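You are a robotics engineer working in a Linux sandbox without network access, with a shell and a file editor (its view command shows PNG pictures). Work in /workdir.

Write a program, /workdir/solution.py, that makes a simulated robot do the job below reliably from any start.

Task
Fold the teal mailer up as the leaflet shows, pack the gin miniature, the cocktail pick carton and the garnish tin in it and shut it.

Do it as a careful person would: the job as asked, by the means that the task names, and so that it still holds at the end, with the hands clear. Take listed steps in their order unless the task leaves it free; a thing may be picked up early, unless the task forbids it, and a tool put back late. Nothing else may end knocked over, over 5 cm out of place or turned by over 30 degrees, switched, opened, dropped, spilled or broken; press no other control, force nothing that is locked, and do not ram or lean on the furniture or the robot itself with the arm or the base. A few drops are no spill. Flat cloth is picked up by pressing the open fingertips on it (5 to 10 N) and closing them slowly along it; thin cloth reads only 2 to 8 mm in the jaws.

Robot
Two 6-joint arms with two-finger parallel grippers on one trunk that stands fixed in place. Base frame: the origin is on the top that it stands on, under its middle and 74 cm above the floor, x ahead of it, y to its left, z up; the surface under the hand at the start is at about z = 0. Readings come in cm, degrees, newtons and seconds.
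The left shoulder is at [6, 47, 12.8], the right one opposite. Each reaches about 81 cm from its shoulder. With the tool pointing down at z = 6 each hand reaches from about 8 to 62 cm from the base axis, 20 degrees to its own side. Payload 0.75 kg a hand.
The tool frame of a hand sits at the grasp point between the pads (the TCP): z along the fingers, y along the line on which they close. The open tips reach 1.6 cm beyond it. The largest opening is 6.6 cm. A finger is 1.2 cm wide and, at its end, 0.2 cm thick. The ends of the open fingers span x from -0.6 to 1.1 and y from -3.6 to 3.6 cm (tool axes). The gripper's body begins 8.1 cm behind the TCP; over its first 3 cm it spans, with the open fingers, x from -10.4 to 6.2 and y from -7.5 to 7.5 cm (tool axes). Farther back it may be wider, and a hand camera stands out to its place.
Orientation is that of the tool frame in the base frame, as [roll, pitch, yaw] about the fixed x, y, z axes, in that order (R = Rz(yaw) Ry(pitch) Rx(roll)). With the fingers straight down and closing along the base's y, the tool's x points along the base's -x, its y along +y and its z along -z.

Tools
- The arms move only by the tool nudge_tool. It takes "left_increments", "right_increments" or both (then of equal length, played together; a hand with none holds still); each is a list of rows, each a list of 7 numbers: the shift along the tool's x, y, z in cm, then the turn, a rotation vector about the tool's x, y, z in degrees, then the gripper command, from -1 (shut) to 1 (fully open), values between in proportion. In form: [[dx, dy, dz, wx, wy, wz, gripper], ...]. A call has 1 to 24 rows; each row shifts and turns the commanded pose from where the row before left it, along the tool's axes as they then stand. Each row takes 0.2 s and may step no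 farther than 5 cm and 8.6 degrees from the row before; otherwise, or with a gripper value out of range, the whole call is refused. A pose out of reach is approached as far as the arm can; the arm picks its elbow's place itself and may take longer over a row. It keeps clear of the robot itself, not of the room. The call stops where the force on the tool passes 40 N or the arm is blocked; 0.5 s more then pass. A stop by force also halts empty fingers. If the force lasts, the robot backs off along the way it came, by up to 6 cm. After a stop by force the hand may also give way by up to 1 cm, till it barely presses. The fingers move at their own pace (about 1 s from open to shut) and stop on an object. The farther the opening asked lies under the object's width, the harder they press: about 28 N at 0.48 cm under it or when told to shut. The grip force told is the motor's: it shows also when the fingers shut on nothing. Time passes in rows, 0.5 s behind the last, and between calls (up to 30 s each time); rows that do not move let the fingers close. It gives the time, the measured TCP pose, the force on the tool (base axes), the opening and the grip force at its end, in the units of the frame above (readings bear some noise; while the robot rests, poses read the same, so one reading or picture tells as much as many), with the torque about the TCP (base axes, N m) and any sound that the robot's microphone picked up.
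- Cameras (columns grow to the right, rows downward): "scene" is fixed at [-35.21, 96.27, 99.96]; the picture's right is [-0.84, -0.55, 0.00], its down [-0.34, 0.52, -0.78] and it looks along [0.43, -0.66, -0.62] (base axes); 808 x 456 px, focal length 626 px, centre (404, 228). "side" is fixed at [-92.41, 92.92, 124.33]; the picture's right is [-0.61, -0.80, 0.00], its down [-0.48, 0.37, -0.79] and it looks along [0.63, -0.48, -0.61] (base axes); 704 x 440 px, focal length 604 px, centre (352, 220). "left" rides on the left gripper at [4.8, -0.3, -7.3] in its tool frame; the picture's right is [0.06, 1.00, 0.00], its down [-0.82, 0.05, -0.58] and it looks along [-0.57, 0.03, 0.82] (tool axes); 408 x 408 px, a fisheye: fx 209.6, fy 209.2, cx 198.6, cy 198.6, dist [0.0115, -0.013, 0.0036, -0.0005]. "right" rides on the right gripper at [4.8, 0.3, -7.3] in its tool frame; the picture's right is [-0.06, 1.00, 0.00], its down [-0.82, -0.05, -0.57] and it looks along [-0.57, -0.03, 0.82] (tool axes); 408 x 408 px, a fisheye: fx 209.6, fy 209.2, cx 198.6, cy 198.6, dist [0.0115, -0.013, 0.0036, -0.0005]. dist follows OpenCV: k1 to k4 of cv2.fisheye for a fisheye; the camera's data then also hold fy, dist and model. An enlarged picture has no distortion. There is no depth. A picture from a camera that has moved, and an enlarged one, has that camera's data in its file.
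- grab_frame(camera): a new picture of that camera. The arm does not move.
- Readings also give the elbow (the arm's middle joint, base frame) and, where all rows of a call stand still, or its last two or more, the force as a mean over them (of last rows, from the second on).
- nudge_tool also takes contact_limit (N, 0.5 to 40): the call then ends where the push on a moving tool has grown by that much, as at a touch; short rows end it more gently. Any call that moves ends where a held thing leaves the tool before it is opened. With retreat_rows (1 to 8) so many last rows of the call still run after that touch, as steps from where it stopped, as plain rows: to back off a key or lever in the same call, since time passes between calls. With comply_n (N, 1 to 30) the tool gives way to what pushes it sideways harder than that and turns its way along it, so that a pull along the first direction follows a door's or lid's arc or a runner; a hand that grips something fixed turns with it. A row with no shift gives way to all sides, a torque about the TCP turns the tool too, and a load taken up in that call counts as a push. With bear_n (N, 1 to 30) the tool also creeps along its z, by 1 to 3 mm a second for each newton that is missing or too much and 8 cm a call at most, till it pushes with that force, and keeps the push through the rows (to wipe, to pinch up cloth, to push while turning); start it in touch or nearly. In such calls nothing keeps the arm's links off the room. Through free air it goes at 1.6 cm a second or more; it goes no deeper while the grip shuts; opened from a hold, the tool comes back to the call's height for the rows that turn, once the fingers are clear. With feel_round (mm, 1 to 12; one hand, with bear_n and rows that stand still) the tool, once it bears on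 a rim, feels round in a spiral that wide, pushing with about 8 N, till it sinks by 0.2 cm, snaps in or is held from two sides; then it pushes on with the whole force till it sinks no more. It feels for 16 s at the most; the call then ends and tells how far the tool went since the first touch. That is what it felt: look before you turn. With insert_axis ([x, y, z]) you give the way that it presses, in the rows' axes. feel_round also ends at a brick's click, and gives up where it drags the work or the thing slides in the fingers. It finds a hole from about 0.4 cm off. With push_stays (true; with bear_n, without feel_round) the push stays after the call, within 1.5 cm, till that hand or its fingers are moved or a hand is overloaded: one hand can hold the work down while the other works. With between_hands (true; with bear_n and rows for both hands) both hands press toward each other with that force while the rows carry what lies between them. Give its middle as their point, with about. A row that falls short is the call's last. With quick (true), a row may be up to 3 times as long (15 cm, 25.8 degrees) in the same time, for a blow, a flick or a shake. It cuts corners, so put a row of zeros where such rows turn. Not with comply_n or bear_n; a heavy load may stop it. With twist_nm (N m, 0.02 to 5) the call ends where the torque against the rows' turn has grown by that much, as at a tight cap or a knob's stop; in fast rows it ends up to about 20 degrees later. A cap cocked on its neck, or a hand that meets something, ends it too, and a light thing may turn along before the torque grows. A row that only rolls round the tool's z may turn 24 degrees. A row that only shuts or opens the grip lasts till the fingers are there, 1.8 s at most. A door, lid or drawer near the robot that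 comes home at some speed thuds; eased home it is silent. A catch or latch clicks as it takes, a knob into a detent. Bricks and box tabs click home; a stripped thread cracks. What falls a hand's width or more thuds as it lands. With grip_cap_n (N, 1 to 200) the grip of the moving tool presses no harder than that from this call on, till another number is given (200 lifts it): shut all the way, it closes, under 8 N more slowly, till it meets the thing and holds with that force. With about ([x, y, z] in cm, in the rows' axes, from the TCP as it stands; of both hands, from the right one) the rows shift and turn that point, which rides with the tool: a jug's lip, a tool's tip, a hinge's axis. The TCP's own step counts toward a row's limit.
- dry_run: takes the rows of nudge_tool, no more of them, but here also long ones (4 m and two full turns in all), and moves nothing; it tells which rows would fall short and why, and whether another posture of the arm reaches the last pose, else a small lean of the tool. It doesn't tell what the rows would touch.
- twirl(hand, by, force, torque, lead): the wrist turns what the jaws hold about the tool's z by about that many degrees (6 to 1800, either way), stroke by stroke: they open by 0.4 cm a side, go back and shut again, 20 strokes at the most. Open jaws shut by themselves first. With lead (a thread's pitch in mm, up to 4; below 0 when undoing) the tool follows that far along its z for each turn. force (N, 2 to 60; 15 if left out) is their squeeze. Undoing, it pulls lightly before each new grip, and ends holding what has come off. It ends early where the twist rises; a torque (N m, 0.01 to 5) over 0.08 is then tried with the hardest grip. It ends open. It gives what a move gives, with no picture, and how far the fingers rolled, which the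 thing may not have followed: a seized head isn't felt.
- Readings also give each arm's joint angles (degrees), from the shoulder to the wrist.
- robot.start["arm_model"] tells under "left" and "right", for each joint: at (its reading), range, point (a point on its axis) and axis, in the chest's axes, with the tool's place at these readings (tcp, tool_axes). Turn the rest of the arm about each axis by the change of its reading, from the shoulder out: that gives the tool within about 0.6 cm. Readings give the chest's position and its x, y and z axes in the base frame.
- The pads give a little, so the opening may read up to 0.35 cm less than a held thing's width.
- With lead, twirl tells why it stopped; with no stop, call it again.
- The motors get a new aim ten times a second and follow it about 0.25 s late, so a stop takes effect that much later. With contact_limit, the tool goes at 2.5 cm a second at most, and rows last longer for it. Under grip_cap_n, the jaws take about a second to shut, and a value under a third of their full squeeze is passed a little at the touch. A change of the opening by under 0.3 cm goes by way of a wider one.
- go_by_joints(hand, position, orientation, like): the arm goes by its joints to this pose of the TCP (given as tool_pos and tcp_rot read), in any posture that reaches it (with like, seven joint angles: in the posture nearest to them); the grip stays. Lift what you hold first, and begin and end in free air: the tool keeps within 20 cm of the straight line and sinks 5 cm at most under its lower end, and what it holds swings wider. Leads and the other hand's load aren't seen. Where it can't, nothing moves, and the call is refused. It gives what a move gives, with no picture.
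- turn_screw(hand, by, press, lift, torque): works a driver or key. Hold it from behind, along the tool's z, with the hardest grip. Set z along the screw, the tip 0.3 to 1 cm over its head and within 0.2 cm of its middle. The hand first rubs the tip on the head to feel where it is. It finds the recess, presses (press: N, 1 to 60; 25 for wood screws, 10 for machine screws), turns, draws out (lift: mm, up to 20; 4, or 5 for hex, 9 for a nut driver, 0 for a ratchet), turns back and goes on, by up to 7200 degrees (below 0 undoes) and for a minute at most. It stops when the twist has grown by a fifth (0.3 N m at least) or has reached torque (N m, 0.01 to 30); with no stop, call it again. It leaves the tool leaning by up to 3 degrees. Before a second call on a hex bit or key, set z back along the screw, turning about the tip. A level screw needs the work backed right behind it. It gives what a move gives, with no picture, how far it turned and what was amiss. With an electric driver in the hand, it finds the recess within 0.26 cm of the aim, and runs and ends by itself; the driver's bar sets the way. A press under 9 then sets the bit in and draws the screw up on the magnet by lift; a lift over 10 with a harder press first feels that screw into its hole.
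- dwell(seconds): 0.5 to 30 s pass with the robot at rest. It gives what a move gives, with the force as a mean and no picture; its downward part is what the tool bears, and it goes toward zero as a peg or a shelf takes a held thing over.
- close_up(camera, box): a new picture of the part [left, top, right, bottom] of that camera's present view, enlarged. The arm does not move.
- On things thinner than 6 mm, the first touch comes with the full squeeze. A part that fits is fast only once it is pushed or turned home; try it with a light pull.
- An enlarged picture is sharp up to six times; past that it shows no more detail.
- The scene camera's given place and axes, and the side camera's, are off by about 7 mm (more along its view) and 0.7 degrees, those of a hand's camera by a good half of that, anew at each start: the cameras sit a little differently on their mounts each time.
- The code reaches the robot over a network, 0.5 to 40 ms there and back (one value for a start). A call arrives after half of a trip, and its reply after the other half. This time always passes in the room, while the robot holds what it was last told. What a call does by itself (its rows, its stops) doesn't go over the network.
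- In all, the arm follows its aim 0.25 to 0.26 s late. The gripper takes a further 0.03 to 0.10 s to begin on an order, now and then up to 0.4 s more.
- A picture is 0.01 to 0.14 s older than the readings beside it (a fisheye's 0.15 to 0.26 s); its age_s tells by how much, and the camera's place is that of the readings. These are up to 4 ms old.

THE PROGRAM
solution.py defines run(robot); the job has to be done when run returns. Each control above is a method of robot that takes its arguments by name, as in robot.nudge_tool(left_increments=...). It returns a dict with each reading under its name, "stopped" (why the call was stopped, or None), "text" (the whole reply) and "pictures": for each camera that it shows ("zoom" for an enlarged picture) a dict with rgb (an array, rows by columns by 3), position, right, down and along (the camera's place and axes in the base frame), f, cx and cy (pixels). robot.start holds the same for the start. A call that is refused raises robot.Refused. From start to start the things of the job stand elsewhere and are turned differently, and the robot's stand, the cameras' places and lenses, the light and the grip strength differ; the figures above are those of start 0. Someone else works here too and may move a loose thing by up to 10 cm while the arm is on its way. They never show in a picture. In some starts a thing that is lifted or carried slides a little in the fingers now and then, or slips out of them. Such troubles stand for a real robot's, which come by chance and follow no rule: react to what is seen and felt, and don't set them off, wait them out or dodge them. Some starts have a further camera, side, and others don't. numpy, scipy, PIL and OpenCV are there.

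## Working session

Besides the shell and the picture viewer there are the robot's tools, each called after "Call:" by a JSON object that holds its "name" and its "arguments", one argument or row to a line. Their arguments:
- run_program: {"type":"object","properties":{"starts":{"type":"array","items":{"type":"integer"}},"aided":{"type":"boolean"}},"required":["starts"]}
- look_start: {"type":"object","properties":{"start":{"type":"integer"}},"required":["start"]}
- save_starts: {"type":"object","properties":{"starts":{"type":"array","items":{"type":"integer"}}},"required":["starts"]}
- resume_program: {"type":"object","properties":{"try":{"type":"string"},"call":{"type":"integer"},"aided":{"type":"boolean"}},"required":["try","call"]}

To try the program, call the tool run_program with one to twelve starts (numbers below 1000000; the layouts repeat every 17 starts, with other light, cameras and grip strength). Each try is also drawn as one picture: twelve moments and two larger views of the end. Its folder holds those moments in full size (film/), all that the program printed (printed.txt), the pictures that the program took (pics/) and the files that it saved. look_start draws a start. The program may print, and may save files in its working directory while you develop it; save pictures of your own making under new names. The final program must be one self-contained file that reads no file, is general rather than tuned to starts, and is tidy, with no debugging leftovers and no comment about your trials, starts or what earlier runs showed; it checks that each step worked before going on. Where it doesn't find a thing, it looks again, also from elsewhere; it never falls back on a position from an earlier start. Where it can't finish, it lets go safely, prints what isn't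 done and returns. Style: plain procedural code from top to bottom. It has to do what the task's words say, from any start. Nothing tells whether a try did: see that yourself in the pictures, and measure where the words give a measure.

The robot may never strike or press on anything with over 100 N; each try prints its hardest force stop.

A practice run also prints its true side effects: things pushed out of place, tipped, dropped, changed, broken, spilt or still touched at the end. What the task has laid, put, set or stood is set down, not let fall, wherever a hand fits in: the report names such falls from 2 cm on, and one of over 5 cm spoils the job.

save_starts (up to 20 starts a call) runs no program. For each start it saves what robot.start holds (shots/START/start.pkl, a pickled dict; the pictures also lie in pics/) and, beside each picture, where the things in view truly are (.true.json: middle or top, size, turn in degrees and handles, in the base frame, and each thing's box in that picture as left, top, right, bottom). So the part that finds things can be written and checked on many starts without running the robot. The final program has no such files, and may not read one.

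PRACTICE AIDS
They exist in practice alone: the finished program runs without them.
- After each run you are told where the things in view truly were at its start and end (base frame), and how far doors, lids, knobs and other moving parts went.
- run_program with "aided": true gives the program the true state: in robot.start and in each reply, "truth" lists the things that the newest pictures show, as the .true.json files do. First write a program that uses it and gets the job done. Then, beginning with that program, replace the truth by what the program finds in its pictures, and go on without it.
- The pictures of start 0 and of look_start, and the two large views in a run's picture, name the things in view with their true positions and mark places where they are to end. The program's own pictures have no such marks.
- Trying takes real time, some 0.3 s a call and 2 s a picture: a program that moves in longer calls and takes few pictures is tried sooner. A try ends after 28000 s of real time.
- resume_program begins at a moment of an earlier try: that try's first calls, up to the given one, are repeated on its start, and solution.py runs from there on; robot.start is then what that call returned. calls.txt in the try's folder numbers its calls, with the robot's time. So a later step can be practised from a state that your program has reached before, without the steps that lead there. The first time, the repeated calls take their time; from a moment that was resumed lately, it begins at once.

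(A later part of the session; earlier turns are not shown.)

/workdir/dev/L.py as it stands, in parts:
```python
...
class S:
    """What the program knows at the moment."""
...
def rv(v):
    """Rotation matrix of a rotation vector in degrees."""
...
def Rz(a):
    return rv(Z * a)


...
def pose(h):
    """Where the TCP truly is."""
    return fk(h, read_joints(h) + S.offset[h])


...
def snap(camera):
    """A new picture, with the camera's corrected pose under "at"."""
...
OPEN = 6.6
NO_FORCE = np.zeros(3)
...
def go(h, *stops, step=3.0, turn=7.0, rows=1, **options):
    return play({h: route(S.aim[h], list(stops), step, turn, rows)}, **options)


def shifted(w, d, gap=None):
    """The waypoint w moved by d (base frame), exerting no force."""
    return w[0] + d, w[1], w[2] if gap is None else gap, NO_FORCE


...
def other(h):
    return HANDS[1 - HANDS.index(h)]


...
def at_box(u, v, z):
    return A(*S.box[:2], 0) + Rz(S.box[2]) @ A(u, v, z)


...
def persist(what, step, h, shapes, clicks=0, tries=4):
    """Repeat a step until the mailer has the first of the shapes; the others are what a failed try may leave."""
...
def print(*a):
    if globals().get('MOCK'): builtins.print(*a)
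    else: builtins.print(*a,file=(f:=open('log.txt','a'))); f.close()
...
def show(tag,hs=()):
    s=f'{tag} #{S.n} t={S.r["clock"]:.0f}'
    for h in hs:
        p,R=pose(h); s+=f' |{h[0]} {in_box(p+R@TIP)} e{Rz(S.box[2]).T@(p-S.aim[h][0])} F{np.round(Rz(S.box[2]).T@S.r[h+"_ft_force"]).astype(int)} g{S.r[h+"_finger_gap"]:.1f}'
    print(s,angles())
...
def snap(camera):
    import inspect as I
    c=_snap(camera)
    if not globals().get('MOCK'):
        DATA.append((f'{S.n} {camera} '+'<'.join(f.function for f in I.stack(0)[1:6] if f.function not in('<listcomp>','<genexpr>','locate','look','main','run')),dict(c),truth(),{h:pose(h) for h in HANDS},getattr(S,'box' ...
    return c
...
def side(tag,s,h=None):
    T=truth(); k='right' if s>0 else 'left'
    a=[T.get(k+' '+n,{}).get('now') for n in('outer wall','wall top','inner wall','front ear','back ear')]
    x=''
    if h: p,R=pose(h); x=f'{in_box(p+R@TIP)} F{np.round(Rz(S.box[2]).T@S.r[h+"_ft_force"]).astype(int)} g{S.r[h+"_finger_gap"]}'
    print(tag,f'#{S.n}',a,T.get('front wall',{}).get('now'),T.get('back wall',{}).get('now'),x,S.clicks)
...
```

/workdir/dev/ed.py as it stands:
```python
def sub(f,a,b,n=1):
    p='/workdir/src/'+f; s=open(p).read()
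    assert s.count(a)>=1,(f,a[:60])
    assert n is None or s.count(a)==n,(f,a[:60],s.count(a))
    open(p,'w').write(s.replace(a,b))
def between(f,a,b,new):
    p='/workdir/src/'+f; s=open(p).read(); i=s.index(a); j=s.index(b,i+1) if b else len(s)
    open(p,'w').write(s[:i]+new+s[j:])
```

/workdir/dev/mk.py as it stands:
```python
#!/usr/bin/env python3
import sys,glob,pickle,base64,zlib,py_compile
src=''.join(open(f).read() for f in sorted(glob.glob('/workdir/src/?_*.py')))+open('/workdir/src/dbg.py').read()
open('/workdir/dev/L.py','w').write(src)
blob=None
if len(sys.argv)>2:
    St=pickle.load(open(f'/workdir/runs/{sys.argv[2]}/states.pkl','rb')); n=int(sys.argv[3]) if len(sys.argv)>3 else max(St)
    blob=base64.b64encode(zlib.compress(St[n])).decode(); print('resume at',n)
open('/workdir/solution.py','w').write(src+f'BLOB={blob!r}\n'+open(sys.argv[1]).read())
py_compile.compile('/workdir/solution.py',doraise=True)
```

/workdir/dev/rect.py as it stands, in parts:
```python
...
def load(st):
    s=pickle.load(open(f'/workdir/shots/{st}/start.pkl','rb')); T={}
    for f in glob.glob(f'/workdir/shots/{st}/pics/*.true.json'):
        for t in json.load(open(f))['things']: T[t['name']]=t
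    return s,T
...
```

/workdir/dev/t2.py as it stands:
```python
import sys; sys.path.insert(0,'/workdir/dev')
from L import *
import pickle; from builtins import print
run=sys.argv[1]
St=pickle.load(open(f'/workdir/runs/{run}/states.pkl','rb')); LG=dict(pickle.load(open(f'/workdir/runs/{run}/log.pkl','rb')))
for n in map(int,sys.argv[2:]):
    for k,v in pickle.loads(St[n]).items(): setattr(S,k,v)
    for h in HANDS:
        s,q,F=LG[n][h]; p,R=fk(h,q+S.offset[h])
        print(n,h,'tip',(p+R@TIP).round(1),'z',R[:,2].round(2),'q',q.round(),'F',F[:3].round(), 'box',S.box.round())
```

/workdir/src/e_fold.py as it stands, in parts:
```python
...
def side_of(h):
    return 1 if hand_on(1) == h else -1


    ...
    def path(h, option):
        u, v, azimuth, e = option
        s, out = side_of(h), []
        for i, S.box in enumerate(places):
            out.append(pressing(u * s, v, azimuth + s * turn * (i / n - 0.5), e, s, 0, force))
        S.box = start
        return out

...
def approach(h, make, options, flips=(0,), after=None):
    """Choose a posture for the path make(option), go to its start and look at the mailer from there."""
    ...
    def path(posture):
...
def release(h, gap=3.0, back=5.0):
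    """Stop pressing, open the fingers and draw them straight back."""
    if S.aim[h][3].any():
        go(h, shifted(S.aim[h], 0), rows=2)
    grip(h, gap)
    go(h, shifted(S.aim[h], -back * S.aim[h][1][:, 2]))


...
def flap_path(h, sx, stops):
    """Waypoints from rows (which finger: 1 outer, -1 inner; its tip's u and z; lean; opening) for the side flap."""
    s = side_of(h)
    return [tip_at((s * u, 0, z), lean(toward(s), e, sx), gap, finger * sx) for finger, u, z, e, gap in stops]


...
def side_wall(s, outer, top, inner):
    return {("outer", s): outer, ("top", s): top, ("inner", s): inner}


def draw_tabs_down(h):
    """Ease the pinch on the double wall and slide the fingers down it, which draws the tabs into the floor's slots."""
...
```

```bash
cd /workdir; for d in runs/064_* runs/065_*; do echo $(basename $d); grep -E "^(rolled|drawn|pressed) #[0-9]+ \[" $d/log.txt | awk '{k=$1; if(k=="rolled"){ if(last) print "    ",last; print "  ",$0; last=""} else last=$0} END{print "    ",last}' | cut -c1-130 | head -4; done
```

```text
064_start10
   rolled #266 [90.2, 72.2, 108.1, 89.7, 89.7] 90.6 86.6 [-8.56 -0.15  1.45] F[ 4 -2  0] g0.54 0
     drawn #269 [90.0, 89.3, 91.3, 89.5, 89.5] 90.5 86.6 [-8.55 -0.14  0.89] F[ 4 -2 24] g0.6 2
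   rolled #313 [90.3, 72.2, 108.1, 89.8, 89.8] 89.3 86.6 [ 8.68 -0.18  1.42] F[-3 -3  4] g0.53 0
     drawn #316 [89.5, 88.3, 92.3, 89.5, 89.4] 89.4 86.6 [ 8.71 -0.14  0.85] F[ 1 -1 23] g0.59 2
064_start15
   rolled #330 [90.2, 73.9, 106.4, 89.7, 89.7] 88.7 86.2 [-8.43 -0.    1.48] F[ 5 -4  1] g0.51 0
     drawn #333 [89.5, 88.4, 92.1, 89.5, 89.4] 88.8 86.2 [-8.46  0.07  0.44] F[ 8 -5 19] g0.57 2
   rolled #376 [90.4, 72.1, 108.2, 89.8, 89.8] 89.9 None [ 8.51 -0.01  1.43] F[-1 -1  0] g0.54 0
     drawn #378 [90.3, 89.1, 91.5, 89.7, 89.8] 89.9 None [8.51 0.02 1.22] F[-1  0 23] g0.59 2
064_start2
   rolled #278 [90.0, 73.4, 106.9, 89.5, 89.5] 89.9 86.2 [-8.47 -0.01  1.6 ] F[ 5 -1  1] g0.53 0
     drawn #280 [90.0, 88.1, 92.4, 89.5, 89.5] 89.9 86.2 [-8.47 -0.    1.34] F[ 2 -2 23] g0.57 2
   rolled #324 [89.8, 72.2, 108.1, 89.5, 89.5] 89.6 None [ 8.44 -0.02  1.39] F[-7 -2  0] g0.53 0
     drawn #327 [89.8, 88.3, 92.3, 89.5, 89.5] 89.6 None [ 8.43 -0.06  1.11] F[-3 -1 26] g0.59 2
064_start3
   rolled #237 [89.7, 75.6, 104.7, 89.5, 89.5] 88.8 86.5 [-8.19 -0.01  1.55] F[10 -5  1] g0.51 0
     drawn #239 [89.7, 90.1, 90.5, 89.5, 89.5] 88.9 86.5 [-8.14 -0.01  1.15] F[ 6 -2 21] g0.59 2
   rolled #283 [90.0, 82.0, 98.5, 89.5, 89.5] 90.2 86.7 [8.51 0.04 1.46] F[-6 -2  0] g0.53 0
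     drawn #285 [89.6, 88.4, 92.1, 89.5, 89.4] 90.2 86.7 [8.55 0.02 1.13] F[-2 -1 19] g0.59 2
064_start4
   rolled #281 [89.8, 73.2, 107.1, 89.5, 89.5] 89.7 87.2 [-8.36 -0.03  1.44] F[ 9 -3  2] g0.52 0
     drawn #284 [90.0, 88.7, 91.8, 89.5, 89.5] 89.6 87.2 [-8.35 -0.07  1.2 ] F[ 3 -1 26] g0.56 2
   rolled #327 [89.8, 73.7, 106.6, 89.5, 89.5] 90.0 None [ 8.36 -0.05  1.44] F[-7 -3  1] g0.51 0
     drawn #329 [89.7, 87.9, 92.6, 89.5, 89.5] 90.0 None [ 8.35 -0.06  1.31] F[ 1  1 23] g0.56 2
064_start7
   rolled #282 [89.8, 72.2, 108.0, 89.5, 89.5] 90.0 86.1 [ 7.95 -0.06  1.5 ] F[-15  -6   0] g0.5 0
     drawn #284 [89.5, 89.8, 90.8, 89.5, 89.4] 90.0 86.1 [ 7.92 -0.    1.15] F[-8 -3 20] g0.56 2
   rolled #329 [89.9, 72.6, 107.7, 89.5, 89.5] 90.4 None [-8.29 -0.05  1.48] F[ 3 -1  0] g0.5 0
     drawn #331 [89.6, 89.1, 91.4, 89.5, 89.4] 90.4 None [-8.29 -0.04  1.18] F[ 6 -3 20] g0.58 2
064_start8
   rolled #300 [90.2, 72.4, 107.8, 89.7, 89.7] 89.7 86.3 [-8.5   0.03  1.37] F[ 4 -2  0] g0.52 0
     drawn #302 [89.8, 88.8, 91.8, 89.5, 89.5] 89.8 86.3 [-8.51  0.02  1.21] F[ 2 -2 19] g0.59 2
   rolled #344 [89.7, 75.4, 104.9, 89.5, 89.5] 89.8 86.5 [ 8.5  -0.    1.42] F[-6 -3  0] g0.6 0
     drawn #346 [89.5, 89.2, 91.3, 89.5, 89.4] 89.8 86.5 [ 8.46 -0.01  1.15] F[-5 -2 18] g0.58 2
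064_start9
   rolled #281 [90.4, 72.0, 108.2, 89.9, 90.0] 90.8 86.1 [ 9.05 -0.47  1.75] F[9 1 1] g0.54 0
     drawn #283 [90.4, 87.9, 92.6, 90.0, 90.0] 90.8 86.1 [ 9.   -0.48  1.19] F[ 7  1 26] g0.63 2
   rolled #329 [90.2, 72.6, 107.7, 89.6, 89.7] 90.9 86.2 [-8.54 -0.22  1.58] F[3 0 0] g0.51 0
     drawn #331 [90.4, 88.0, 92.6, 89.8, 89.9] 90.9 86.2 [-8.51 -0.2   1.41] F[-3  1 27] g0.55 2
065_start11
   rolled #258 [89.8, 73.5, 106.8, 89.5, 89.5] 90.1 86.5 [ 8.38 -0.06  1.25] F[-9 -4  1] g0.52 0
     drawn #261 [89.6, 89.2, 91.3, 89.5, 89.4] 90.2 86.5 [8.38 0.   1.14] F[-2  0 24] g0.56 2
   rolled #307 [89.8, 72.7, 107.6, 89.5, 89.5] 90.1 86.5 [-8.39 -0.12  1.51] F[ 8 -4  0] g0.51 0
     drawn #309 [89.6, 89.1, 91.4, 89.5, 89.4] 90.1 86.5 [-8.41 -0.11  1.32] F[ 5 -4 22] g0.56 2
065_start13
   rolled #236 [90.0, 72.3, 108.0, 89.5, 89.5] 89.9 86.5 [-8.53 -0.13  1.44] F[ 2  0 -1] g0.51 0
     drawn #238 [89.6, 88.4, 92.2, 89.5, 89.5] 89.9 86.5 [-8.54 -0.12  1.27] F[-1  2 21] g0.56 2
   rolled #281 [89.9, 73.2, 107.1, 89.5, 89.5] 90.5 86.7 [ 8.36 -0.08  1.56] F[-5 -3  3] g0.54 0
     drawn #283 [89.6, 88.7, 91.9, 89.5, 89.5] 90.5 86.7 [ 8.4  -0.1   1.24] F[ 1  0 21] g0.56 2
065_start15
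   rolled #281 [89.8, 71.9, 108.4, 89.5, 89.5] 91.5 85.8 [-8.19 -0.01  1.38] F[ 8 -2  1] g0.54 0
     drawn #285 [89.8, 73.6, 106.7, 89.5, 89.5] 91.5 85.8 [-8.19  0.02  0.27] F[10 -3 22] g0.59 0
   rolled #318 [71.9, 6.5, 109.1, 89.3, 87.2] 91.4 85.9 [-7.67 -0.08  1.98] F[14 -4  0] g4.59 0
     drawn #322 [73.8, 8.6, 107.7, 89.5, 87.5] 91.5 86.0 [-7.67  0.44 -0.12] F[13 -1 28] g4.23 0
065_start16
   rolled #340 [89.8, 72.6, 107.7, 89.5, 89.5] 90.0 86.4 [-8.41  0.02  1.3 ] F[ 7 -3  0] g0.54 0
     drawn #343 [89.6, 88.8, 91.7, 89.5, 89.4] 90.1 86.4 [-8.41  0.07  0.95] F[ 5 -1 23] g0.59 2
   rolled #385 [89.9, 80.8, 99.7, 89.5, 89.5] 90.0 None [ 8.35 -0.03  1.38] F[-7 -1  2] g0.5 0
     drawn #387 [89.8, 88.8, 91.8, 89.5, 89.5] 90.0 None [ 8.3  -0.01  1.29] F[ 0  0 22] g0.57 2
065_start3
   rolled #236 [90.2, 81.4, 99.1, 89.6, 89.7] 90.6 87.0 [-8.51 -0.05  1.56] F[ 3 -3  1] g0.54 0
     drawn #238 [90.3, 88.4, 92.1, 89.7, 89.8] 90.7 87.0 [-8.51 -0.07  1.12] F[ 3 -1 20] g0.6 2
   rolled #282 [90.0, 72.7, 107.6, 89.5, 89.5] 90.5 87.4 [8.45 0.   1.47] F[-5 -2  1] g0.54 0
     drawn #284 [90.0, 89.4, 91.1, 89.5, 89.5] 90.5 87.4 [ 8.43 -0.    1.14] F[-4 -2 21] g0.56 2
065_start5
   rolled #280 [90.4, 71.8, 108.5, 89.8, 89.8] 90.3 86.4 [-8.89 -0.43  1.59] F[-2 -3  2] g0.51 0
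     drawn #282 [90.4, 88.2, 92.3, 89.8, 89.8] 90.0 86.4 [-8.87 -0.4   1.37] F[-3  0 25] g0.59 2
   rolled #327 [90.1, 72.8, 107.5, 89.6, 89.6] 90.0 86.7 [ 8.52 -0.14  1.51] F[-4 -2  2] g0.53 0
     drawn #329 [90.4, 88.6, 91.9, 89.8, 89.8] 90.0 86.7 [ 8.5  -0.15  1.27] F[ 1  2 24] g0.57 2
065_start6
   rolled #278 [90.0, 72.6, 107.7, 89.5, 89.5] 90.1 86.4 [-8.61 -0.05  1.42] F[ 6 -4  2] g0.52 0
     drawn #281 [90.0, 89.1, 91.4, 89.5, 89.5] 90.1 86.4 [-8.63 -0.08  0.98] F[ 2 -1 26] g0.59 2
   rolled #325 [90.4, 75.0, 105.3, 89.8, 89.8] 90.3 86.5 [ 8.55 -0.09  1.51] F[-5 -2  3] g0.61 0
     drawn #327 [90.0, 89.1, 91.4, 89.5, 89.5] 90.3 86.4 [ 8.56 -0.1   1.28] F[-1  0 24] g0.54 2
065_start9
   rolled #299 [89.9, 72.9, 107.4, 89.5, 89.5] 90.8 86.0 [-8.41 -0.04  1.39] F[ 3 -2  0] g0.49 0
     drawn #301 [90.0, 87.9, 92.6, 89.5, 89.5] 90.7 86.0 [-8.4  -0.02  1.25] F[ 4 -2 24] g0.54 2
   rolled #344 [89.8, 72.5, 107.8, 89.5, 89.5] 90.6 86.2 [ 8.46 -0.07  1.46] F[-6 -3  0] g0.54 0
     drawn #347 [89.6, 88.4, 92.1, 89.5, 89.4] 90.5 86.2 [ 8.45 -0.05  1.1 ] F[-3 -2 24] g0.57 2
```

```bash
cd /workdir; cat > /tmp/e3.py <<'EOF'
import sys; sys.path.insert(0,'/workdir/dev')
from ed import *
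between('e_fold.py','def draw_tabs_down(','def roll_inner_wall','''def draw_tabs_down(h):
    """Ease the pinch on the double wall and slide the fingers down it, which draws the tabs into the floor's slots.
    A front wall that leans inward stands in the way of that, so the other hand draws it outward if need be."""
    w, g = shifted(S.aim[h], (pose(h)[0] - S.aim[h][0]) * [1, 1, 0]), other(h)
    held, out = S.aim[g], Rz(S.box[2]) @ -Y
    for down, force, pull in ((0, 0, 0), (0.2, 14, 0), (0.3, 18, 0), (0.3, 18, 0.2), (0.4, 20, 0.4), (0.7, 23, 0.6)):
        if S.clicks < 2:
            if pull and S.holder:
                go(g, (held[0] + pull * out, held[1], 0, held[3] + 20 * pull * out), rows=2)
            go(h, (w[0] - Z * down, w[1], 0, -force * Z), rows=2, grip_cap_n=15)
            side('drawn',side_of(h),h) #D
    if S.aim[g] is not held:
        go(g, held, rows=2)
    release(h, 2.5, 7)


''')
between('e_fold.py','        over = ([(1, 18, 8, 50, OPEN)','    posture = approach(h, path, [(e, sx) for e in (62, 68)','''        if curled:
            over = [(1, 18, 8, 50, OPEN), (1, 17, 3.6, 50, OPEN), (1, 8.7, 3.6, 50, OPEN)]
            down = [(5.1, 6.6, 50, 4.7), (5.0, 5.0, 67, 4.0), (5.1, 3.6, 77, 3.7), (5.5, 2.4, 85, 3.2), (6.2, 1.6, 90, 2.5)]
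        else:
            over = [(-1, 16, 12, e, 4.6), (-1, 16, 7.8, e, 4.6), (-1, 12, 7.8, e, 4.6), (-1, 9.5, 8.3, e, 4.6),
                    (-1, 7.2, 8.4, e, 4.8), (-1, 5.2, 7.3, e, 5.0)]
            down = [(4.6, 5.9, 70, 5.1), (4.4, 4.6, 78, 5.0), (4.6, 3.2, 85, 4.7), (5.1, 2.1, 90, 4.1), (5.8, 1.5, 90, 3.4),
                    (6.4, 1.4, 90, 2.8)]
        home = [(7.2, 1.4, 90, 1.8), (7.9, 1.4, 90, 0.9), (8.4, 1.4, 90, 0), (8.4, 1.4, 90, 0)]
        return flap_path(h, sx, over + [(-1, *row) for row in down + home])

''')
EOF
python3 /tmp/e3.py; cat > dev/x1.py <<'EOF'
def main():
    h='right'; s=-1
    raised = side_wall(s, 48, 30, 5)
    rolled = [side_wall(s, 90, 90, 90), raised, side_wall(s, 46, 50, 62)]
    persist("an inner side wall", roll_inner_wall, h, rolled, tries=2)
EOF
python3 dev/mk.py dev/x1.py 065_start15 276; grep -B12 -A3 "FAILED 6[56]" runs/065_start5/log.txt runs/065_start16/log.txt | cut -c1-220; python3 dev/t2.py 065_start5 61 62 63 64 65 | cut -c1-250
```

```text
resume at 276
runs/065_start5/log.txt-edge 36.75 43.747044 [25.9   5.95 98.75] ['scene', 'side']
runs/065_start5/log.txt-found gin 0.74 [ 27.5 -26.5 136. ] [28.0, -26.6, 1.0]
runs/065_start5/log.txt-found coc 1.0 [  7.5   22.   170.96] [8.3, 22.2, 0.9]
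runs/065_start5/log.txt-found gar 1.0 [17.36 36.9   0.  ] [18.1, 36.9, 0.9]
runs/065_start5/log.txt-lifter left [28.25  3.   90.  ] ['gin miniature']
runs/065_start5/log.txt-  gin 0.63 [ 27.95 -26.35 132.  ] [28.0, -26.6, 1.0]
runs/065_start5/log.txt-  gin 0.6 [ 27.86 -26.45 132.96] [28.0, -26.6, 1.0]
runs/065_start5/log.txt-  carry 0 46
runs/065_start5/log.txt-  gin 0.65 [ 28.   -30.   132.96] [28.1, -30.2, 1.0]
runs/065_start5/log.txt-STEP the front wall left 60
runs/065_start5/log.txt-  STOP 65 row 3 (left hand): the force on the tool passed its limit at 40 N (the rea
runs/065_start5/log.txt:  FAILED 65 a hand met something in its way ['lift_front_edge:1173', 'place_blank:1160', 'slide_mailer:1123', 'play:621']  M[27.0, 4.9, 0.1]y96t0
runs/065_start5/log.txt-  shapes [15]
runs/065_start5/log.txt-check {'front': 0} #79 t=108  M[27.5, 5.0, 0.1]y96t0
runs/065_start5/log.txt-STEP the front wall left 87
--
runs/065_start16/log.txt-edge 37.25 68.55195 [ 22.27   5.9  108.03] ['scene', 'side']
runs/065_start16/log.txt-found gin 0.79 [ 10.   -24.55 172.  ] [10.2, -24.8, 1.0]
runs/065_start16/log.txt-found coc 1.0 [15.25 22.4  10.  ] [15.2, 22.3, 1.1]
runs/065_start16/log.txt-found gar 1.0 [ 3.3 22.8  0. ] [3.3, 22.5, 0.9]
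runs/065_start16/log.txt-lifter left [28.75  3.15 90.  ] ['cocktail pick carton']
runs/065_start16/log.txt-  coc 1.0 [15.35 22.6   9.52] [15.2, 22.3, 1.1]
runs/065_start16/log.txt-  coc 0.99 [15.25 22.6   9.52] [15.2, 22.3, 1.1]
runs/065_start16/log.txt-  carry 0 30
runs/065_start16/log.txt-  coc 1.0 [16. 30. 10.] [16.0, 29.7, 0.9]
runs/065_start16/log.txt-STEP the front wall left 61
runs/065_start16/log.txt-  STOP 66 row 3 (left hand): the force on the tool passed its limit at 40 N (the rea
runs/065_start16/log.txt:  FAILED 66 a hand met something in its way ['lift_front_edge:1173', 'place_blank:1160', 'slide_mailer:1123', 'play:621']  M[22.5, 5.4, 0.1]y107t0
runs/065_start16/log.txt-  shapes [20]
runs/065_start16/log.txt-check {'front': 0} #82 t=106  M[23.0, 5.4, 0.1]y106t0
runs/065_start16/log.txt-STEP the front wall left 90
61 left tip [23.1 22.4  4.5] z [ 0.03 -0.43 -0.9 ] q [-43. -12. 142. -31.  33.  64.] F [ 1. -1.  4.] box [26.  6. 99.]
61 right tip [ 23.8 -30.4  29.4] z [ 0.01  0.   -1.  ] q [ 43. -20.  95.   1. 104. -21.] F [ 2.  2. -3.] box [26.  6. 99.]
62 left tip [23.1 22.5  4.4] z [ 0.03 -0.43 -0.9 ] q [-43. -12. 142. -31.  33.  64.] F [0. 0. 4.] box [26.  6. 99.]
62 right tip [ 28.5 -10.8   4.4] z [-0.03  0.42 -0.91] q [ 49.  10. 115.  28.  40. -62.] F [1. 0. 4.] box [26.  6. 99.]
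63 left tip [23.2 22.7  0.8] z [ 0.02 -0.43 -0.9 ] q [-43.  -5. 145. -40.  26.  76.] F [ 1. -2.  4.] box [26.  6. 99.]
63 right tip [ 28.4 -11.    0.5] z [-0.04  0.42 -0.91] q [ 49.  14. 118.  33.  34. -68.] F [1. 1. 4.] box [26.  6. 99.]
64 left tip [23.2 22.9  0.3] z [ 0.03 -0.42 -0.91] q [-43.  -5. 145. -41.  25.  76.] F [-2.  5. 22.] box [26.  6. 99.]
64 right tip [ 28.5 -11.    0.3] z [-0.03  0.42 -0.91] q [ 49.  14. 118.  33.  33. -68.] F [ 2. -6. 22.] box [26.  6. 99.]
65 left tip [24.8 22.   0.4] z [ 0.03 -0.42 -0.91] q [-42.  -2. 142. -40.  26.  76.] F [ 7. -4.  2.] box [26.  6. 99.]
65 right tip [ 28.5 -11.9   0.7] z [-0.02  0.43 -0.9 ] q [ 48.  13. 120.  34.  32. -70.] F [-4. -5.  1.] box [26.  6. 99.]
```

Call:
{"name": "resume_program", "arguments": {
  "try": "065_start15",
  "call": 276,
  "aided": true
}}

```text
start 15: the program ran to its end; ended at 506 s after 23 calls; force stops 0; side effects: kit box front is still touched; picture: runs/066_start15/film.png
truly, at the start (base frame, cm): teal mailer middle [22.6, 25.1, 0.1], turned 93.0 degrees; gin miniature middle [24.6, -23.8, 1.0], turned 168.0 degrees; teal mailer inside top [22.2, 25.1, 0.2], turned 93.0 degrees; cocktail pick carton middle [12.7, 60.5, 0.9], turned -68.0 degrees; garnish tin middle [25.6, 55.1, 0.9], turned 76.0 degrees; teal mailer right front ear middle [29.9, 36.2, 0.1], turned to -0.0 degrees (shut 90.0, open 0.0); teal mailer right outer wall middle [22.0, 36.4, 0.1], turned to -0.0 degrees (shut 90.0, open 0.0); teal mailer right wall top middle [21.8, 39.3, 0.1], turned to 0.0 degrees (shut 90.0, open 0.0); teal mailer front wall middle [30.6, 25.5, 0.1], turned to 0.0 degrees (shut 90.0, open 0.0); teal mailer right inner wall middle [21.7, 42.2,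 0.1], turned to 0.0 degrees (shut 90.0, open 0.0); teal mailer right back ear middle [14.2, 35.3, 0.1], turned to 0.0 degrees (shut 90.0, open 0.0); teal mailer back wall middle [14.6, 24.6, 0.1], turned to -0.0 degrees (shut 90.0, open 0.0); teal mailer left front ear middle [31.1, 14.9, 0.1], turned to -0.0 degrees (shut 90.0, open 0.0); teal mailer left outer wall middle [23.3, 13.8, 0.1], turned to -0.0 degrees (shut 90.0, open 0.0); teal mailer right lid wing middle [6.0, 33.9, 0.1], turned to 0.0 degrees (shut 90.0, open 0.0); teal mailer left wall top middle [23.4, 10.9, 0.1], turned to 0.0 degrees (shut 90.0, open 0.0)
truly, at the end (base frame, cm): teal mailer middle [25.5, 1.0, 0.1], turned 85.0 degrees; gin miniature middle [23.7, -30.2, 1.0], turned 107.0 degrees; teal mailer inside top [25.1, 1.0, 0.2], turned 85.0 degrees; cocktail pick carton middle [12.7, 60.5, 0.9], turned -68.0 degrees; garnish tin middle [25.6, 55.1, 0.9], turned 76.0 degrees; teal mailer right front ear middle [29.2, 8.8, 2.6], turned to 96.2 degrees (shut 90.0, open 0.0); teal mailer front wall middle [30.8, 0.6, 2.8], turned to 91.4 degrees (shut 90.0, open 0.0); teal mailer right back ear middle [23.0, 9.3, 2.8], turned to 96.8 degrees (shut 90.0, open 0.0); teal mailer right outer wall middle [26.5, 12.3, 0.1], turned to 0.8 degrees (shut 90.0, open 0.0); teal mailer right wall top middle [26.7, 15.2, 0.2], turned to 1.2 degrees (shut 90.0, open 0.0); teal mailer back wall middle [20.0, 1.5, 2.8], turned to 85.8 degrees (shut 90.0, open 0.0); teal mailer left lid wing middle [14.7, -7.9, 8.8], turned to 0.7 degrees (shut 90.0, open 0.0); teal mailer left front ear middle [27.7, -7.6, 2.6], turned to 89.5 degrees (shut 90.0, open 0.0); teal mailer left inner wall middle [24.8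, -7.1, 2.9], turned to 92.5 degrees (shut 90.0, open 0.0); teal mailer right inner wall middle [27.0, 18.1, 0.3], turned to 1.2 degrees (shut 90.0, open 0.0); teal mailer left wall top middle [24.8, -7.3, 5.5], turned to 87.3 degrees (shut 90.0, open 0.0)
truly, parts that move: teal mailer right front ear turns from 90 (shut) to 0 (open) degrees: -0 at the start, -75.1 to 172 on the way, 96.2 at the end; teal mailer right outer wall turns from 90 (shut) to 0 (open) degrees: -0 at the start, -0.1 to 5 on the way, 0.8 at the end; teal mailer right wall top turns from 90 (shut) to 0 (open) degrees: 0 at the start, -0.4 to 2.1 on the way, 1.2 at the end; teal mailer front wall turns from 90 (shut) to 0 (open) degrees: 0 at the start, 0 to 162.4 on the way, 91.4 at the end; teal mailer right inner wall turns from 90 (shut) to 0 (open) degrees: 0 at the start, 0 to 1.7 on the way, 1.2 at the end; teal mailer right back ear turns from 90 (shut) to 0 (open) degrees: 0 at the start, -80.6 to 166.2 on the way, 96.8 at the end; teal mailer back wall turns from 90 (shut) to 0 (open) degrees: -0 at the start, -0.3 to 167 on the way, 85.8 at the end; teal mailer left front ear turns from 90 (shut) to 0 (open) degrees: -0 at the start, -75.1 to 172 on the way, 89.5 at the end
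```

```bash
cd /workdir; cat runs/066_start15/log.txt | cut -c1-200; python3 - <<'EOF'
import pickle,numpy as np
np.set_printoptions(precision=1,suppress=True,linewidth=200)
for run,ns in (('065_start5',(63,64,65)),('065_start16',(64,65,66))):
    for n,d in pickle.load(open(f'/workdir/runs/{run}/log.pkl','rb')):
        if n in ns:
            for h in d: print(n,h,d[h][0]-d[h][1],d[h][2])
EOF
grep -n "^6[3-6]\b" runs/065_start5/calls.txt | cut -c1-300
```

```text
STEP an inner side wall right 276
rolled #281 [90.0, 71.0, 109.3, 89.5, 89.5] 91.5 85.8 [-8.46 -0.06  1.36] F[ 5 -3  1] g0.51 0
drawn #282 [90.0, 70.7, 109.5, 89.5, 89.5] 91.5 85.8 [-8.45 -0.07  1.36] F[ 6 -2  2] g0.58 0
drawn #283 [90.0, 70.7, 109.5, 89.5, 89.5] 91.5 85.8 [-8.46 -0.07  1.35] F[ 8 -4 13] g0.58 0
drawn #284 [89.9, 71.6, 108.7, 89.5, 89.5] 91.5 85.8 [-8.48 -0.08  1.08] F[-3  1 20] g0.56 0
drawn #286 [89.8, 73.3, 107.0, 89.5, 89.5] 90.2 85.8 [-8.5  -0.07  1.01] F[-4  2 16] g0.52 0
drawn #288 [90.0, 76.3, 104.0, 89.5, 89.5] 88.9 85.8 [-8.47 -0.07  0.79] F[-2  0 21] g0.61 0
drawn #290 [89.6, 80.4, 100.1, 89.5, 89.5] 87.5 85.8 [-8.53 -0.06  0.32] F[ 6 -1 23] g0.62 0
   292 heard: click, click
  shapes [-117  -78]
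check ok #299 t=506 F=91 B=86 lfe=90 lt=87 li=92 lw=1 rfe=96 rbe=97 ro=1 rt=1 ri=1 M[25.5, 1.0, 0.1]y85t0
63 left [ 0.   0.8  0.4  0.3 -0.4 -0.4] [ 0.9 -1.8  4.   0.1  0.2 -0.1]
63 right [-0.1  0.9  0.5  0.3 -0.4 -0.3] [ 0.8  1.1  3.9 -0.1  0.1  0.1]
64 left [ 0.1  1.6  0.6 -0.1 -0.3  0.6] [-1.6  4.8 22.1  0.3  0.4 -0.2]
64 right [ 0.2  1.9  0.6  0.  -0.  -0.5] [ 1.7 -5.5 22.1 -0.3  0.2  0.1]
65 left [0. 0. 0. 0. 0. 0.] [ 7.2 -4.1  1.9 -0.   0.2 -0.1]
65 right [0. 0. 0. 0. 0. 0.] [-4.3 -5.1  0.6  0.1 -0.1 -0.1]
64 left [-0.   0.9  0.6 -0.3 -0.7  0.2] [ 0.9 -2.8  4.8  0.2  0.1 -0. ]
64 right [-0.1  1.   0.3 -0.1 -0.1 -0. ] [ 0.8  2.1  3.2 -0.1  0.1  0.1]
65 left [-0.1  1.4  0.7 -0.3 -0.6  0.2] [ 0.1  7.2 28.   0.6  0.2 -0. ]
65 right [ 0.2  1.8  0.8  0.1 -0.4 -0.3] [ 0.1 -3.8 14.9 -0.2  0.   0.1]
66 left [0. 0. 0. 0. 0. 0.] [ 3.2 -5.2  0.  -0.  -0.   0. ]
66 right [0. 0. 0. 0. 0. 0.] [-4.1 -4.5  0.6  0.  -0.2 -0. ]
63:63 87.6 s nudge_tool
64:64 88.7 s nudge_tool
65:65 89.8 s nudge_tool
66:66 91.1 s nudge_tool
```

```bash
cd /workdir; cat > /tmp/e4.py <<'EOF'
import sys; sys.path.insert(0,'/workdir/dev')
from ed import *
between('e_fold.py','def draw_tabs_down(','def roll_inner_wall','''def draw_tabs_down(h):
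    """Pinch the double wall lightly and slide the fingers down it, which draws the tabs into the floor's slots."""
    p, R = shifted(S.aim[h], (pose(h)[0] - S.aim[h][0]) * [1, 1, 0])[:2]
    for squeeze in (15, 21, 21, 12):
        for down, force in ((0, 0), (0.2, 0.9), (0.4, 1.3), (0.7, 1.5)):
            if S.clicks < 2:
                go(h, (p - Z * down, R, 0, -force * squeeze * Z), rows=2, grip_cap_n=squeeze)
                side('drawn',side_of(h),h) #D
        if S.clicks < 2:
            go(h, (*S.aim[h][:2], 1.0, NO_FORCE), (p, R, 1.0, NO_FORCE), rows=3)
            side('eased',side_of(h),h) #D
    release(h, 2.5, 7)


''')
EOF
python3 /tmp/e4.py; python3 dev/mk.py dev/x1.py 065_start15 276
```

```text
resume at 276
```

Call:
{"name": "resume_program", "arguments": {
  "try": "065_start15",
  "call": 276,
  "aided": true
}}

```text
start 15: the program ran to its end; ended at 607 s after 92 calls; force stops 0; side effects: none; picture: runs/067_start15/film.png
truly, at the start (base frame, cm): teal mailer middle [22.6, 25.1, 0.1], turned 93.0 degrees; gin miniature middle [24.6, -23.8, 1.0], turned 168.0 degrees; teal mailer inside top [22.2, 25.1, 0.2], turned 93.0 degrees; cocktail pick carton middle [12.7, 60.5, 0.9], turned -68.0 degrees; garnish tin middle [25.6, 55.1, 0.9], turned 76.0 degrees; teal mailer right front ear middle [29.9, 36.2, 0.1], turned to -0.0 degrees (shut 90.0, open 0.0); teal mailer right outer wall middle [22.0, 36.4, 0.1], turned to -0.0 degrees (shut 90.0, open 0.0); teal mailer right wall top middle [21.8, 39.3, 0.1], turned to 0.0 degrees (shut 90.0, open 0.0); teal mailer front wall middle [30.6, 25.5, 0.1], turned to 0.0 degrees (shut 90.0, open 0.0); teal mailer right inner wall middle [21.7, 42.2, 0.1], turned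 to 0.0 degrees (shut 90.0, open 0.0); teal mailer right back ear middle [14.2, 35.3, 0.1], turned to 0.0 degrees (shut 90.0, open 0.0); teal mailer back wall middle [14.6, 24.6, 0.1], turned to -0.0 degrees (shut 90.0, open 0.0); teal mailer left front ear middle [31.1, 14.9, 0.1], turned to -0.0 degrees (shut 90.0, open 0.0); teal mailer left outer wall middle [23.3, 13.8, 0.1], turned to -0.0 degrees (shut 90.0, open 0.0); teal mailer right lid wing middle [6.0, 33.9, 0.1], turned to 0.0 degrees (shut 90.0, open 0.0); teal mailer left wall top middle [23.4, 10.9, 0.1], turned to 0.0 degrees (shut 90.0, open 0.0)
truly, at the end (base frame, cm): teal mailer middle [25.8, 0.3, 0.1], turned 88.0 degrees; gin miniature middle [23.7, -30.2, 1.0], turned 107.0 degrees; teal mailer inside top [25.4, 0.3, 0.2], turned 88.0 degrees; cocktail pick carton middle [12.7, 60.5, 0.9], turned -68.0 degrees; garnish tin middle [25.6, 55.1, 0.9], turned 76.0 degrees; teal mailer right lid wing middle [15.9, 10.3, 8.7], turned to 5.5 degrees (shut 90.0, open 0.0); teal mailer left lid wing middle [15.1, -9.1, 8.5], turned to 0.6 degrees (shut 90.0, open 0.0); teal mailer left wall top middle [25.4, -11.6, 4.6], turned to 40.2 degrees (shut 90.0, open 0.0); teal mailer left inner wall middle [25.4, -9.1, 5.6], turned to 70.3 degrees (shut 90.0, open 0.0); teal mailer right inner wall middle [26.4, 17.4, 0.3], turned to 1.1 degrees (shut 90.0, open 0.0); teal mailer right wall top middle [26.3, 14.5, 0.2], turned to 1.1 degrees (shut 90.0, open 0.0); teal mailer left outer wall middle [25.4, -10.0, 2.2], turned to 52.0 degrees (shut 90.0, open 0.0); teal mailer right back ear middle [22.8, 8.4, 2.8], turned to 96.6 degrees (shut 90.0, open 0.0); teal mailer left back ear middle [22.2,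 -8.0, 2.8], turned to 88.5 degrees (shut 90.0, open 0.0); teal mailer left front ear middle [28.5, -8.2, 2.6], turned to 89.4 degrees (shut 90.0, open 0.0); teal mailer right outer wall middle [26.2, 11.5, 0.1], turned to 0.6 degrees (shut 90.0, open 0.0)
truly, parts that move: teal mailer right front ear turns from 90 (shut) to 0 (open) degrees: -0 at the start, -0 to 96.2 on the way, 96.1 at the end; teal mailer right outer wall turns from 90 (shut) to 0 (open) degrees: -0 at the start, -0 to 0.8 on the way, 0.6 at the end; teal mailer right wall top turns from 90 (shut) to 0 (open) degrees: 0 at the start, 0 to 1.2 on the way, 1.1 at the end; teal mailer front wall turns from 90 (shut) to 0 (open) degrees: 0 at the start, 0 to 91.9 on the way, 91 at the end; teal mailer right inner wall turns from 90 (shut) to 0 (open) degrees: 0 at the start, 0 to 1.3 on the way, 1.1 at the end; teal mailer right back ear turns from 90 (shut) to 0 (open) degrees: 0 at the start, 0 to 96.8 on the way, 96.6 at the end; teal mailer back wall turns from 90 (shut) to 0 (open) degrees: -0 at the start, -0 to 85.8 on the way, 84.9 at the end; teal mailer left front ear turns from 90 (shut) to 0 (open) degrees: -0 at the start, -0 to 108.5 on the way, 89.4 at the end
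GiveUp('an inner side wall could not be folded') ['persist']
```

```bash
cd /workdir; cat runs/067_start15/log.txt | cut -c1-200
```

```text
STEP an inner side wall right 276
rolled #281 [90.2, 69.5, 110.7, 89.6, 89.6] 91.5 85.8 [-8.54 -0.14  1.45] F[ 3 -2  1] g0.52 0
drawn #282 [90.2, 69.3, 110.8, 89.6, 89.7] 91.5 85.8 [-8.54 -0.14  1.45] F[ 7 -4  0] g0.53 0
drawn #283 [90.1, 70.0, 110.2, 89.6, 89.6] 91.5 85.8 [-8.55 -0.12  1.09] F[ 0 -1 20] g0.56 0
drawn #284 [90.1, 70.5, 109.7, 89.6, 89.6] 91.5 85.8 [-8.57 -0.12  0.76] F[ 4 -2 21] g0.58 0
drawn #285 [90.0, 71.6, 108.6, 89.5, 89.5] 91.5 85.8 [-8.59 -0.07 -0.08] F[10 -3 19] g0.58 0
eased #286 [89.7, 65.7, 110.2, 89.5, 89.5] 91.6 85.8 [-8.42 -0.15  1.01] F[ 0  0 -6] g0.96 0
drawn #287 [90.0, 65.9, 114.1, 89.6, 89.6] 91.6 85.8 [-8.57 -0.1   1.05] F[ 9 -5  0] g0.54 0
drawn #288 [90.0, 66.3, 113.8, 89.5, 89.5] 91.6 85.8 [-8.58 -0.1   1.  ] F[ 8 -3 22] g0.54 0
drawn #289 [89.9, 68.3, 111.9, 89.5, 89.5] 91.5 85.8 [-8.57 -0.08  0.87] F[ 7 -4 26] g0.55 0
drawn #290 [89.8, 71.9, 108.4, 89.5, 89.5] 91.5 85.8 [-8.6  -0.02  0.13] F[12 -3 25] g0.58 0
eased #291 [89.7, 64.3, 110.2, 89.5, 89.5] 91.6 85.7 [-8.57 -0.07  1.45] F[-2  1 -7] g1.04 0
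drawn #292 [90.4, 64.9, 115.1, 89.8, 89.8] 91.6 85.7 [-8.69 -0.08  1.49] F[-10   4   2] g0.55 0
drawn #293 [90.4, 65.7, 114.4, 89.8, 89.8] 91.5 85.7 [-8.68 -0.07  1.33] F[-2  0 28] g0.56 0
drawn #294 [90.0, 69.5, 110.7, 89.5, 89.5] 91.5 85.7 [-8.72 -0.07  0.38] F[ 5 -2 24] g0.57 0
drawn #295 [90.0, 71.3, 109.0, 89.5, 89.5] 91.5 85.7 [-8.73 -0.06 -0.05] F[ 7 -3 27] g0.59 0
eased #296 [90.3, 61.3, 112.9, 89.9, 90.0] 91.6 85.6 [-8.51 -0.17  1.47] F[-4  1 -6] g1.02 0
drawn #297 [90.4, 63.2, 116.7, 89.8, 89.8] 91.6 85.6 [-8.59 -0.2   1.48] F[ 3 -2 -2] g0.55 0
drawn #298 [90.4, 64.4, 115.6, 89.8, 89.8] 91.4 85.6 [-8.58 -0.18  1.03] F[-1 -2 17] g0.58 0
drawn #299 [90.0, 66.2, 113.9, 89.5, 89.5] 91.4 85.6 [-8.63 -0.16  0.77] F[ 2 -2 20] g0.61 0
drawn #300 [90.0, 68.1, 112.1, 89.5, 89.5] 91.5 85.6 [-8.62 -0.14  0.29] F[ 5 -3 19] g0.62 0
eased #301 [90.5, 59.9, 112.3, 91.0, 90.5] 91.6 85.6 [-8.33  0.03  1.61] F[ 0 -1 -1] g1.11 0
  shapes [ 3 50]
check {('outer', -1): 46, ('top', -1): 50, ('inner', -1): 62} #308 t=522 F=92 B=86 lfe=89 lt=40 li=69 rfe=96 rbe=97 ro=1 rt=1 ri=1 M[25.5, 1.0, 0.1]y85t0
STEP an inner side wall right 318
  gap 0.09
rolled #331 [90.4, 62.5, 117.5, 89.8, 89.8] 91.2 85.2 [-8.78 -0.4   1.53] F[ 1 -3  4] g0.52 0
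drawn #332 [90.4, 62.0, 117.9, 89.9, 89.9] 91.2 85.2 [-8.77 -0.4   1.52] F[ 2 -2  4] g0.55 0
drawn #333 [90.1, 64.1, 115.9, 89.6, 89.7] 91.2 85.2 [-8.78 -0.4   0.85] F[-2 -1 20] g0.59 0
drawn #334 [90.0, 66.5, 113.6, 89.5, 89.5] 91.2 85.2 [-8.81 -0.36  0.56] F[ 4 -3 22] g0.58 0
drawn #335 [90.0, 68.8, 111.4, 89.5, 89.5] 91.2 85.2 [-8.83 -0.31  0.14] F[ 4 -4 22] g0.64 0
eased #336 [89.9, 62.3, 114.3, 89.5, 89.5] 91.6 85.2 [-8.68 -0.35  0.81] F[-2  2 -6] g0.95 0
drawn #337 [90.1, 63.1, 116.9, 89.6, 89.7] 91.6 85.2 [-8.83 -0.33  0.86] F[ 6 -6 -1] g0.56 0
drawn #338 [90.1, 63.5, 116.5, 89.6, 89.6] 91.4 85.2 [-8.85 -0.35  0.75] F[ 9 -5 23] g0.56 0
drawn #339 [90.0, 65.6, 114.5, 89.5, 89.5] 91.4 85.2 [-8.86 -0.35  0.73] F[ 4 -4 25] g0.56 0
drawn #340 [89.9, 68.8, 111.4, 89.5, 89.5] 91.4 85.3 [-8.88 -0.32  0.43] F[ 7 -3 28] g0.57 0
eased #341 [89.9, 61.1, 114.1, 89.5, 89.5] 91.6 85.1 [-8.73 -0.36  1.53] F[ 2 -1 -6] g1.0 0
drawn #342 [90.4, 62.1, 117.8, 89.8, 89.8] 91.5 85.1 [-8.85 -0.39  1.53] F[ 4 -3  0] g0.57 0
drawn #343 [90.2, 63.8, 116.2, 89.7, 89.7] 91.3 85.1 [-8.88 -0.4   1.26] F[-2 -1 24] g0.58 0
drawn #344 [90.0, 66.7, 113.4, 89.5, 89.5] 91.3 85.1 [-8.86 -0.38  0.91] F[ 5 -4 29] g0.57 0
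drawn #345 [90.0, 69.8, 110.4, 89.5, 89.5] 91.3 85.1 [-8.9  -0.31  0.21] F[ 6 -4 28] g0.57 0
eased #346 [90.5, 62.0, 115.2, 91.4, 90.9] 91.5 85.0 [-8.78 -0.37  1.39] F[-9  2 -5] g0.84 0
drawn #347 [90.4, 62.4, 117.5, 89.8, 89.9] 91.5 85.0 [-8.87 -0.38  1.48] F[ 5 -3  1] g0.54 0
drawn #348 [90.4, 63.4, 116.5, 89.8, 89.8] 91.2 85.0 [-8.9  -0.37  0.8 ] F[-4  1 16] g0.57 0
drawn #349 [90.3, 64.7, 115.3, 89.7, 89.8] 91.2 85.0 [-8.89 -0.36  0.41] F[ 2 -3 17] g0.63 0
drawn #350 [90.0, 66.3, 113.8, 89.5, 89.5] 91.3 85.1 [-8.91 -0.31  0.02] F[ 0 -1 18] g0.64 0
eased #351 [89.8, 60.8, 114.2, 89.5, 89.8] 91.6 85.0 [-8.71 -0.31  1.12] F[-3  0 -7] g1.04 0
  shapes [-1 46]
check {('outer', -1): 46, ('top', -1): 50, ('inner', -1): 62} #358 t=592 F=92 B=85 lfe=89 lt=40 li=70 rfe=96 rbe=97 rt=1 ri=1 M[25.8, 0.4, 0.1]y88t0
Traceback (most recent call last):
  File "solution.py", line 2062, in run
    main()
    ~~~~^^
  File "solution.py", line 2127, in main
    persist("an inner side wall", roll_inner_wall, h, rolled, tries=2)
    ~~~~~~~^^^^^^^^^^^^^^^^^^^^^^^^^^^^^^^^^^^^^^^^^^^^^^^^^^^^^^^^^^^
  File "solution.py", line 1963, in persist
    raise GiveUp(what + " could not be folded")
<run_path>.GiveUp: an inner side wall could not be folded
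```

```bash
cd /workdir; grep -E "^(check|over)" runs/065_start15/log.txt | cut -c1-200 | head -14; cat > dev/x1.py <<'EOF'
def main():
    h='right'; s=-1; g='left'
    show('hold',[g])
    p,R,gap,f=S.aim[g]
    T=rv(Rz(S.box[2])@X*3); o=at_box(0,-5.35,0)
    go(g,(o+T@(p-o),T@R,gap,f),rows=3)
    snap(h); show('tilted',[g])
    raised = side_wall(s, 48, 30, 5)
    rolled = [side_wall(s, 90, 90, 90), raised, side_wall(s, 46, 50, 62)]
    persist("an inner side wall", roll_inner_wall, h, rolled, tries=1)
EOF
python3 dev/mk.py dev/x1.py 065_start15 276
```

```text
check ok #121 t=178 F=24 M[27.7, 4.0, 0.1]y89t0
over #136 t=208 |l [5.16 1.45 3.4 ] e[ 0.17 -0.29  0.68] F[ 1 -3 20] g6.4 |r [-6.09  2.39  0.3 ] e[-0.2   0.06 -0.15] F[ 3 -2 18] g0.0 F=148 lfe=-16 rfe=-16 M[27.6, 3.8, 0.1]y89t0
check ok #144 t=224 F=96 lfe=-41 rfe=-41 M[27.6, 3.8, 0.1]y89t0
check ok #184 t=308 F=89 B=94 L=-47 lfe=-41 lbe=-46 lw=1 rfe=-41 rw=6 M[25.5, 0.5, 0.1]y91t0
check ok #206 t=350 F=90 B=87 L=-48 lfe=-41 lbe=-46 rfe=-41 rbe=97 rw=6 M[25.8, 0.4, 0.1]y89t0
check ok #220 t=376 F=90 B=87 L=-48 lfe=-41 lbe=-46 rfe=96 rbe=97 rw=6 M[25.7, 0.3, 0.1]y89t0
check ok #245 t=424 F=92 B=86 L=-48 lfe=-41 lbe=98 lw=1 rfe=96 rbe=97 M[25.7, 0.6, 0.1]y89t0
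check ok #259 t=451 F=92 B=86 L=-48 lfe=97 lbe=98 lw=1 rfe=96 rbe=97 M[25.5, 0.8, 0.1]y88t0
over #269 t=467 F=92 B=86 L=-48 lfe=97 lbe=98 lo=90 lt=65 li=14 rfe=96 rbe=97 ro=1 M[25.6, 0.9, 0.1]y85t0
check ok #276 t=476 F=92 B=86 lfe=97 lt=35 li=1 lw=1 rfe=96 rbe=97 ro=1 rt=1 ri=1 M[25.6, 0.9, 0.1]y85t0
check {('outer', -1): 46, ('top', -1): 50, ('inner', -1): 62} #293 t=501 F=92 B=86 lfe=89 lt=41 li=62 lw=1 rfe=96 rbe=97 ro=1 rt=1 ri=1 M[25.5, 0.9, 0.1]y85t0
check {('outer', -1): 46, ('top', -1): 50, ('inner', -1): 62} #330 t=552 F=91 B=85 lfe=90 lt=18 li=66 rfe=96 rbe=97 ro=6 rt=1 ri=1 M[25.5, 0.2, 0.1]y88t0
check {('outer', -1): 46, ('top', -1): 50, ('inner', -1): 62} #367 t=604 F=91 B=90 lfe=89 lt=28 li=73 rfe=96 rbe=97 ro=6 rt=1 ri=1 M[25.6, 0.3, 0.1]y86t0
check {('outer', -1): 48, ('top', -1): 30, ('inner', -1): 5} #402 t=655 F=92 B=88 lbe=87 lo=41 lt=10 li=61 rfe=96 rbe=96 ro=19 rt=1 M[25.6, -1.0, 2.9]y88t19
resume at 276
```

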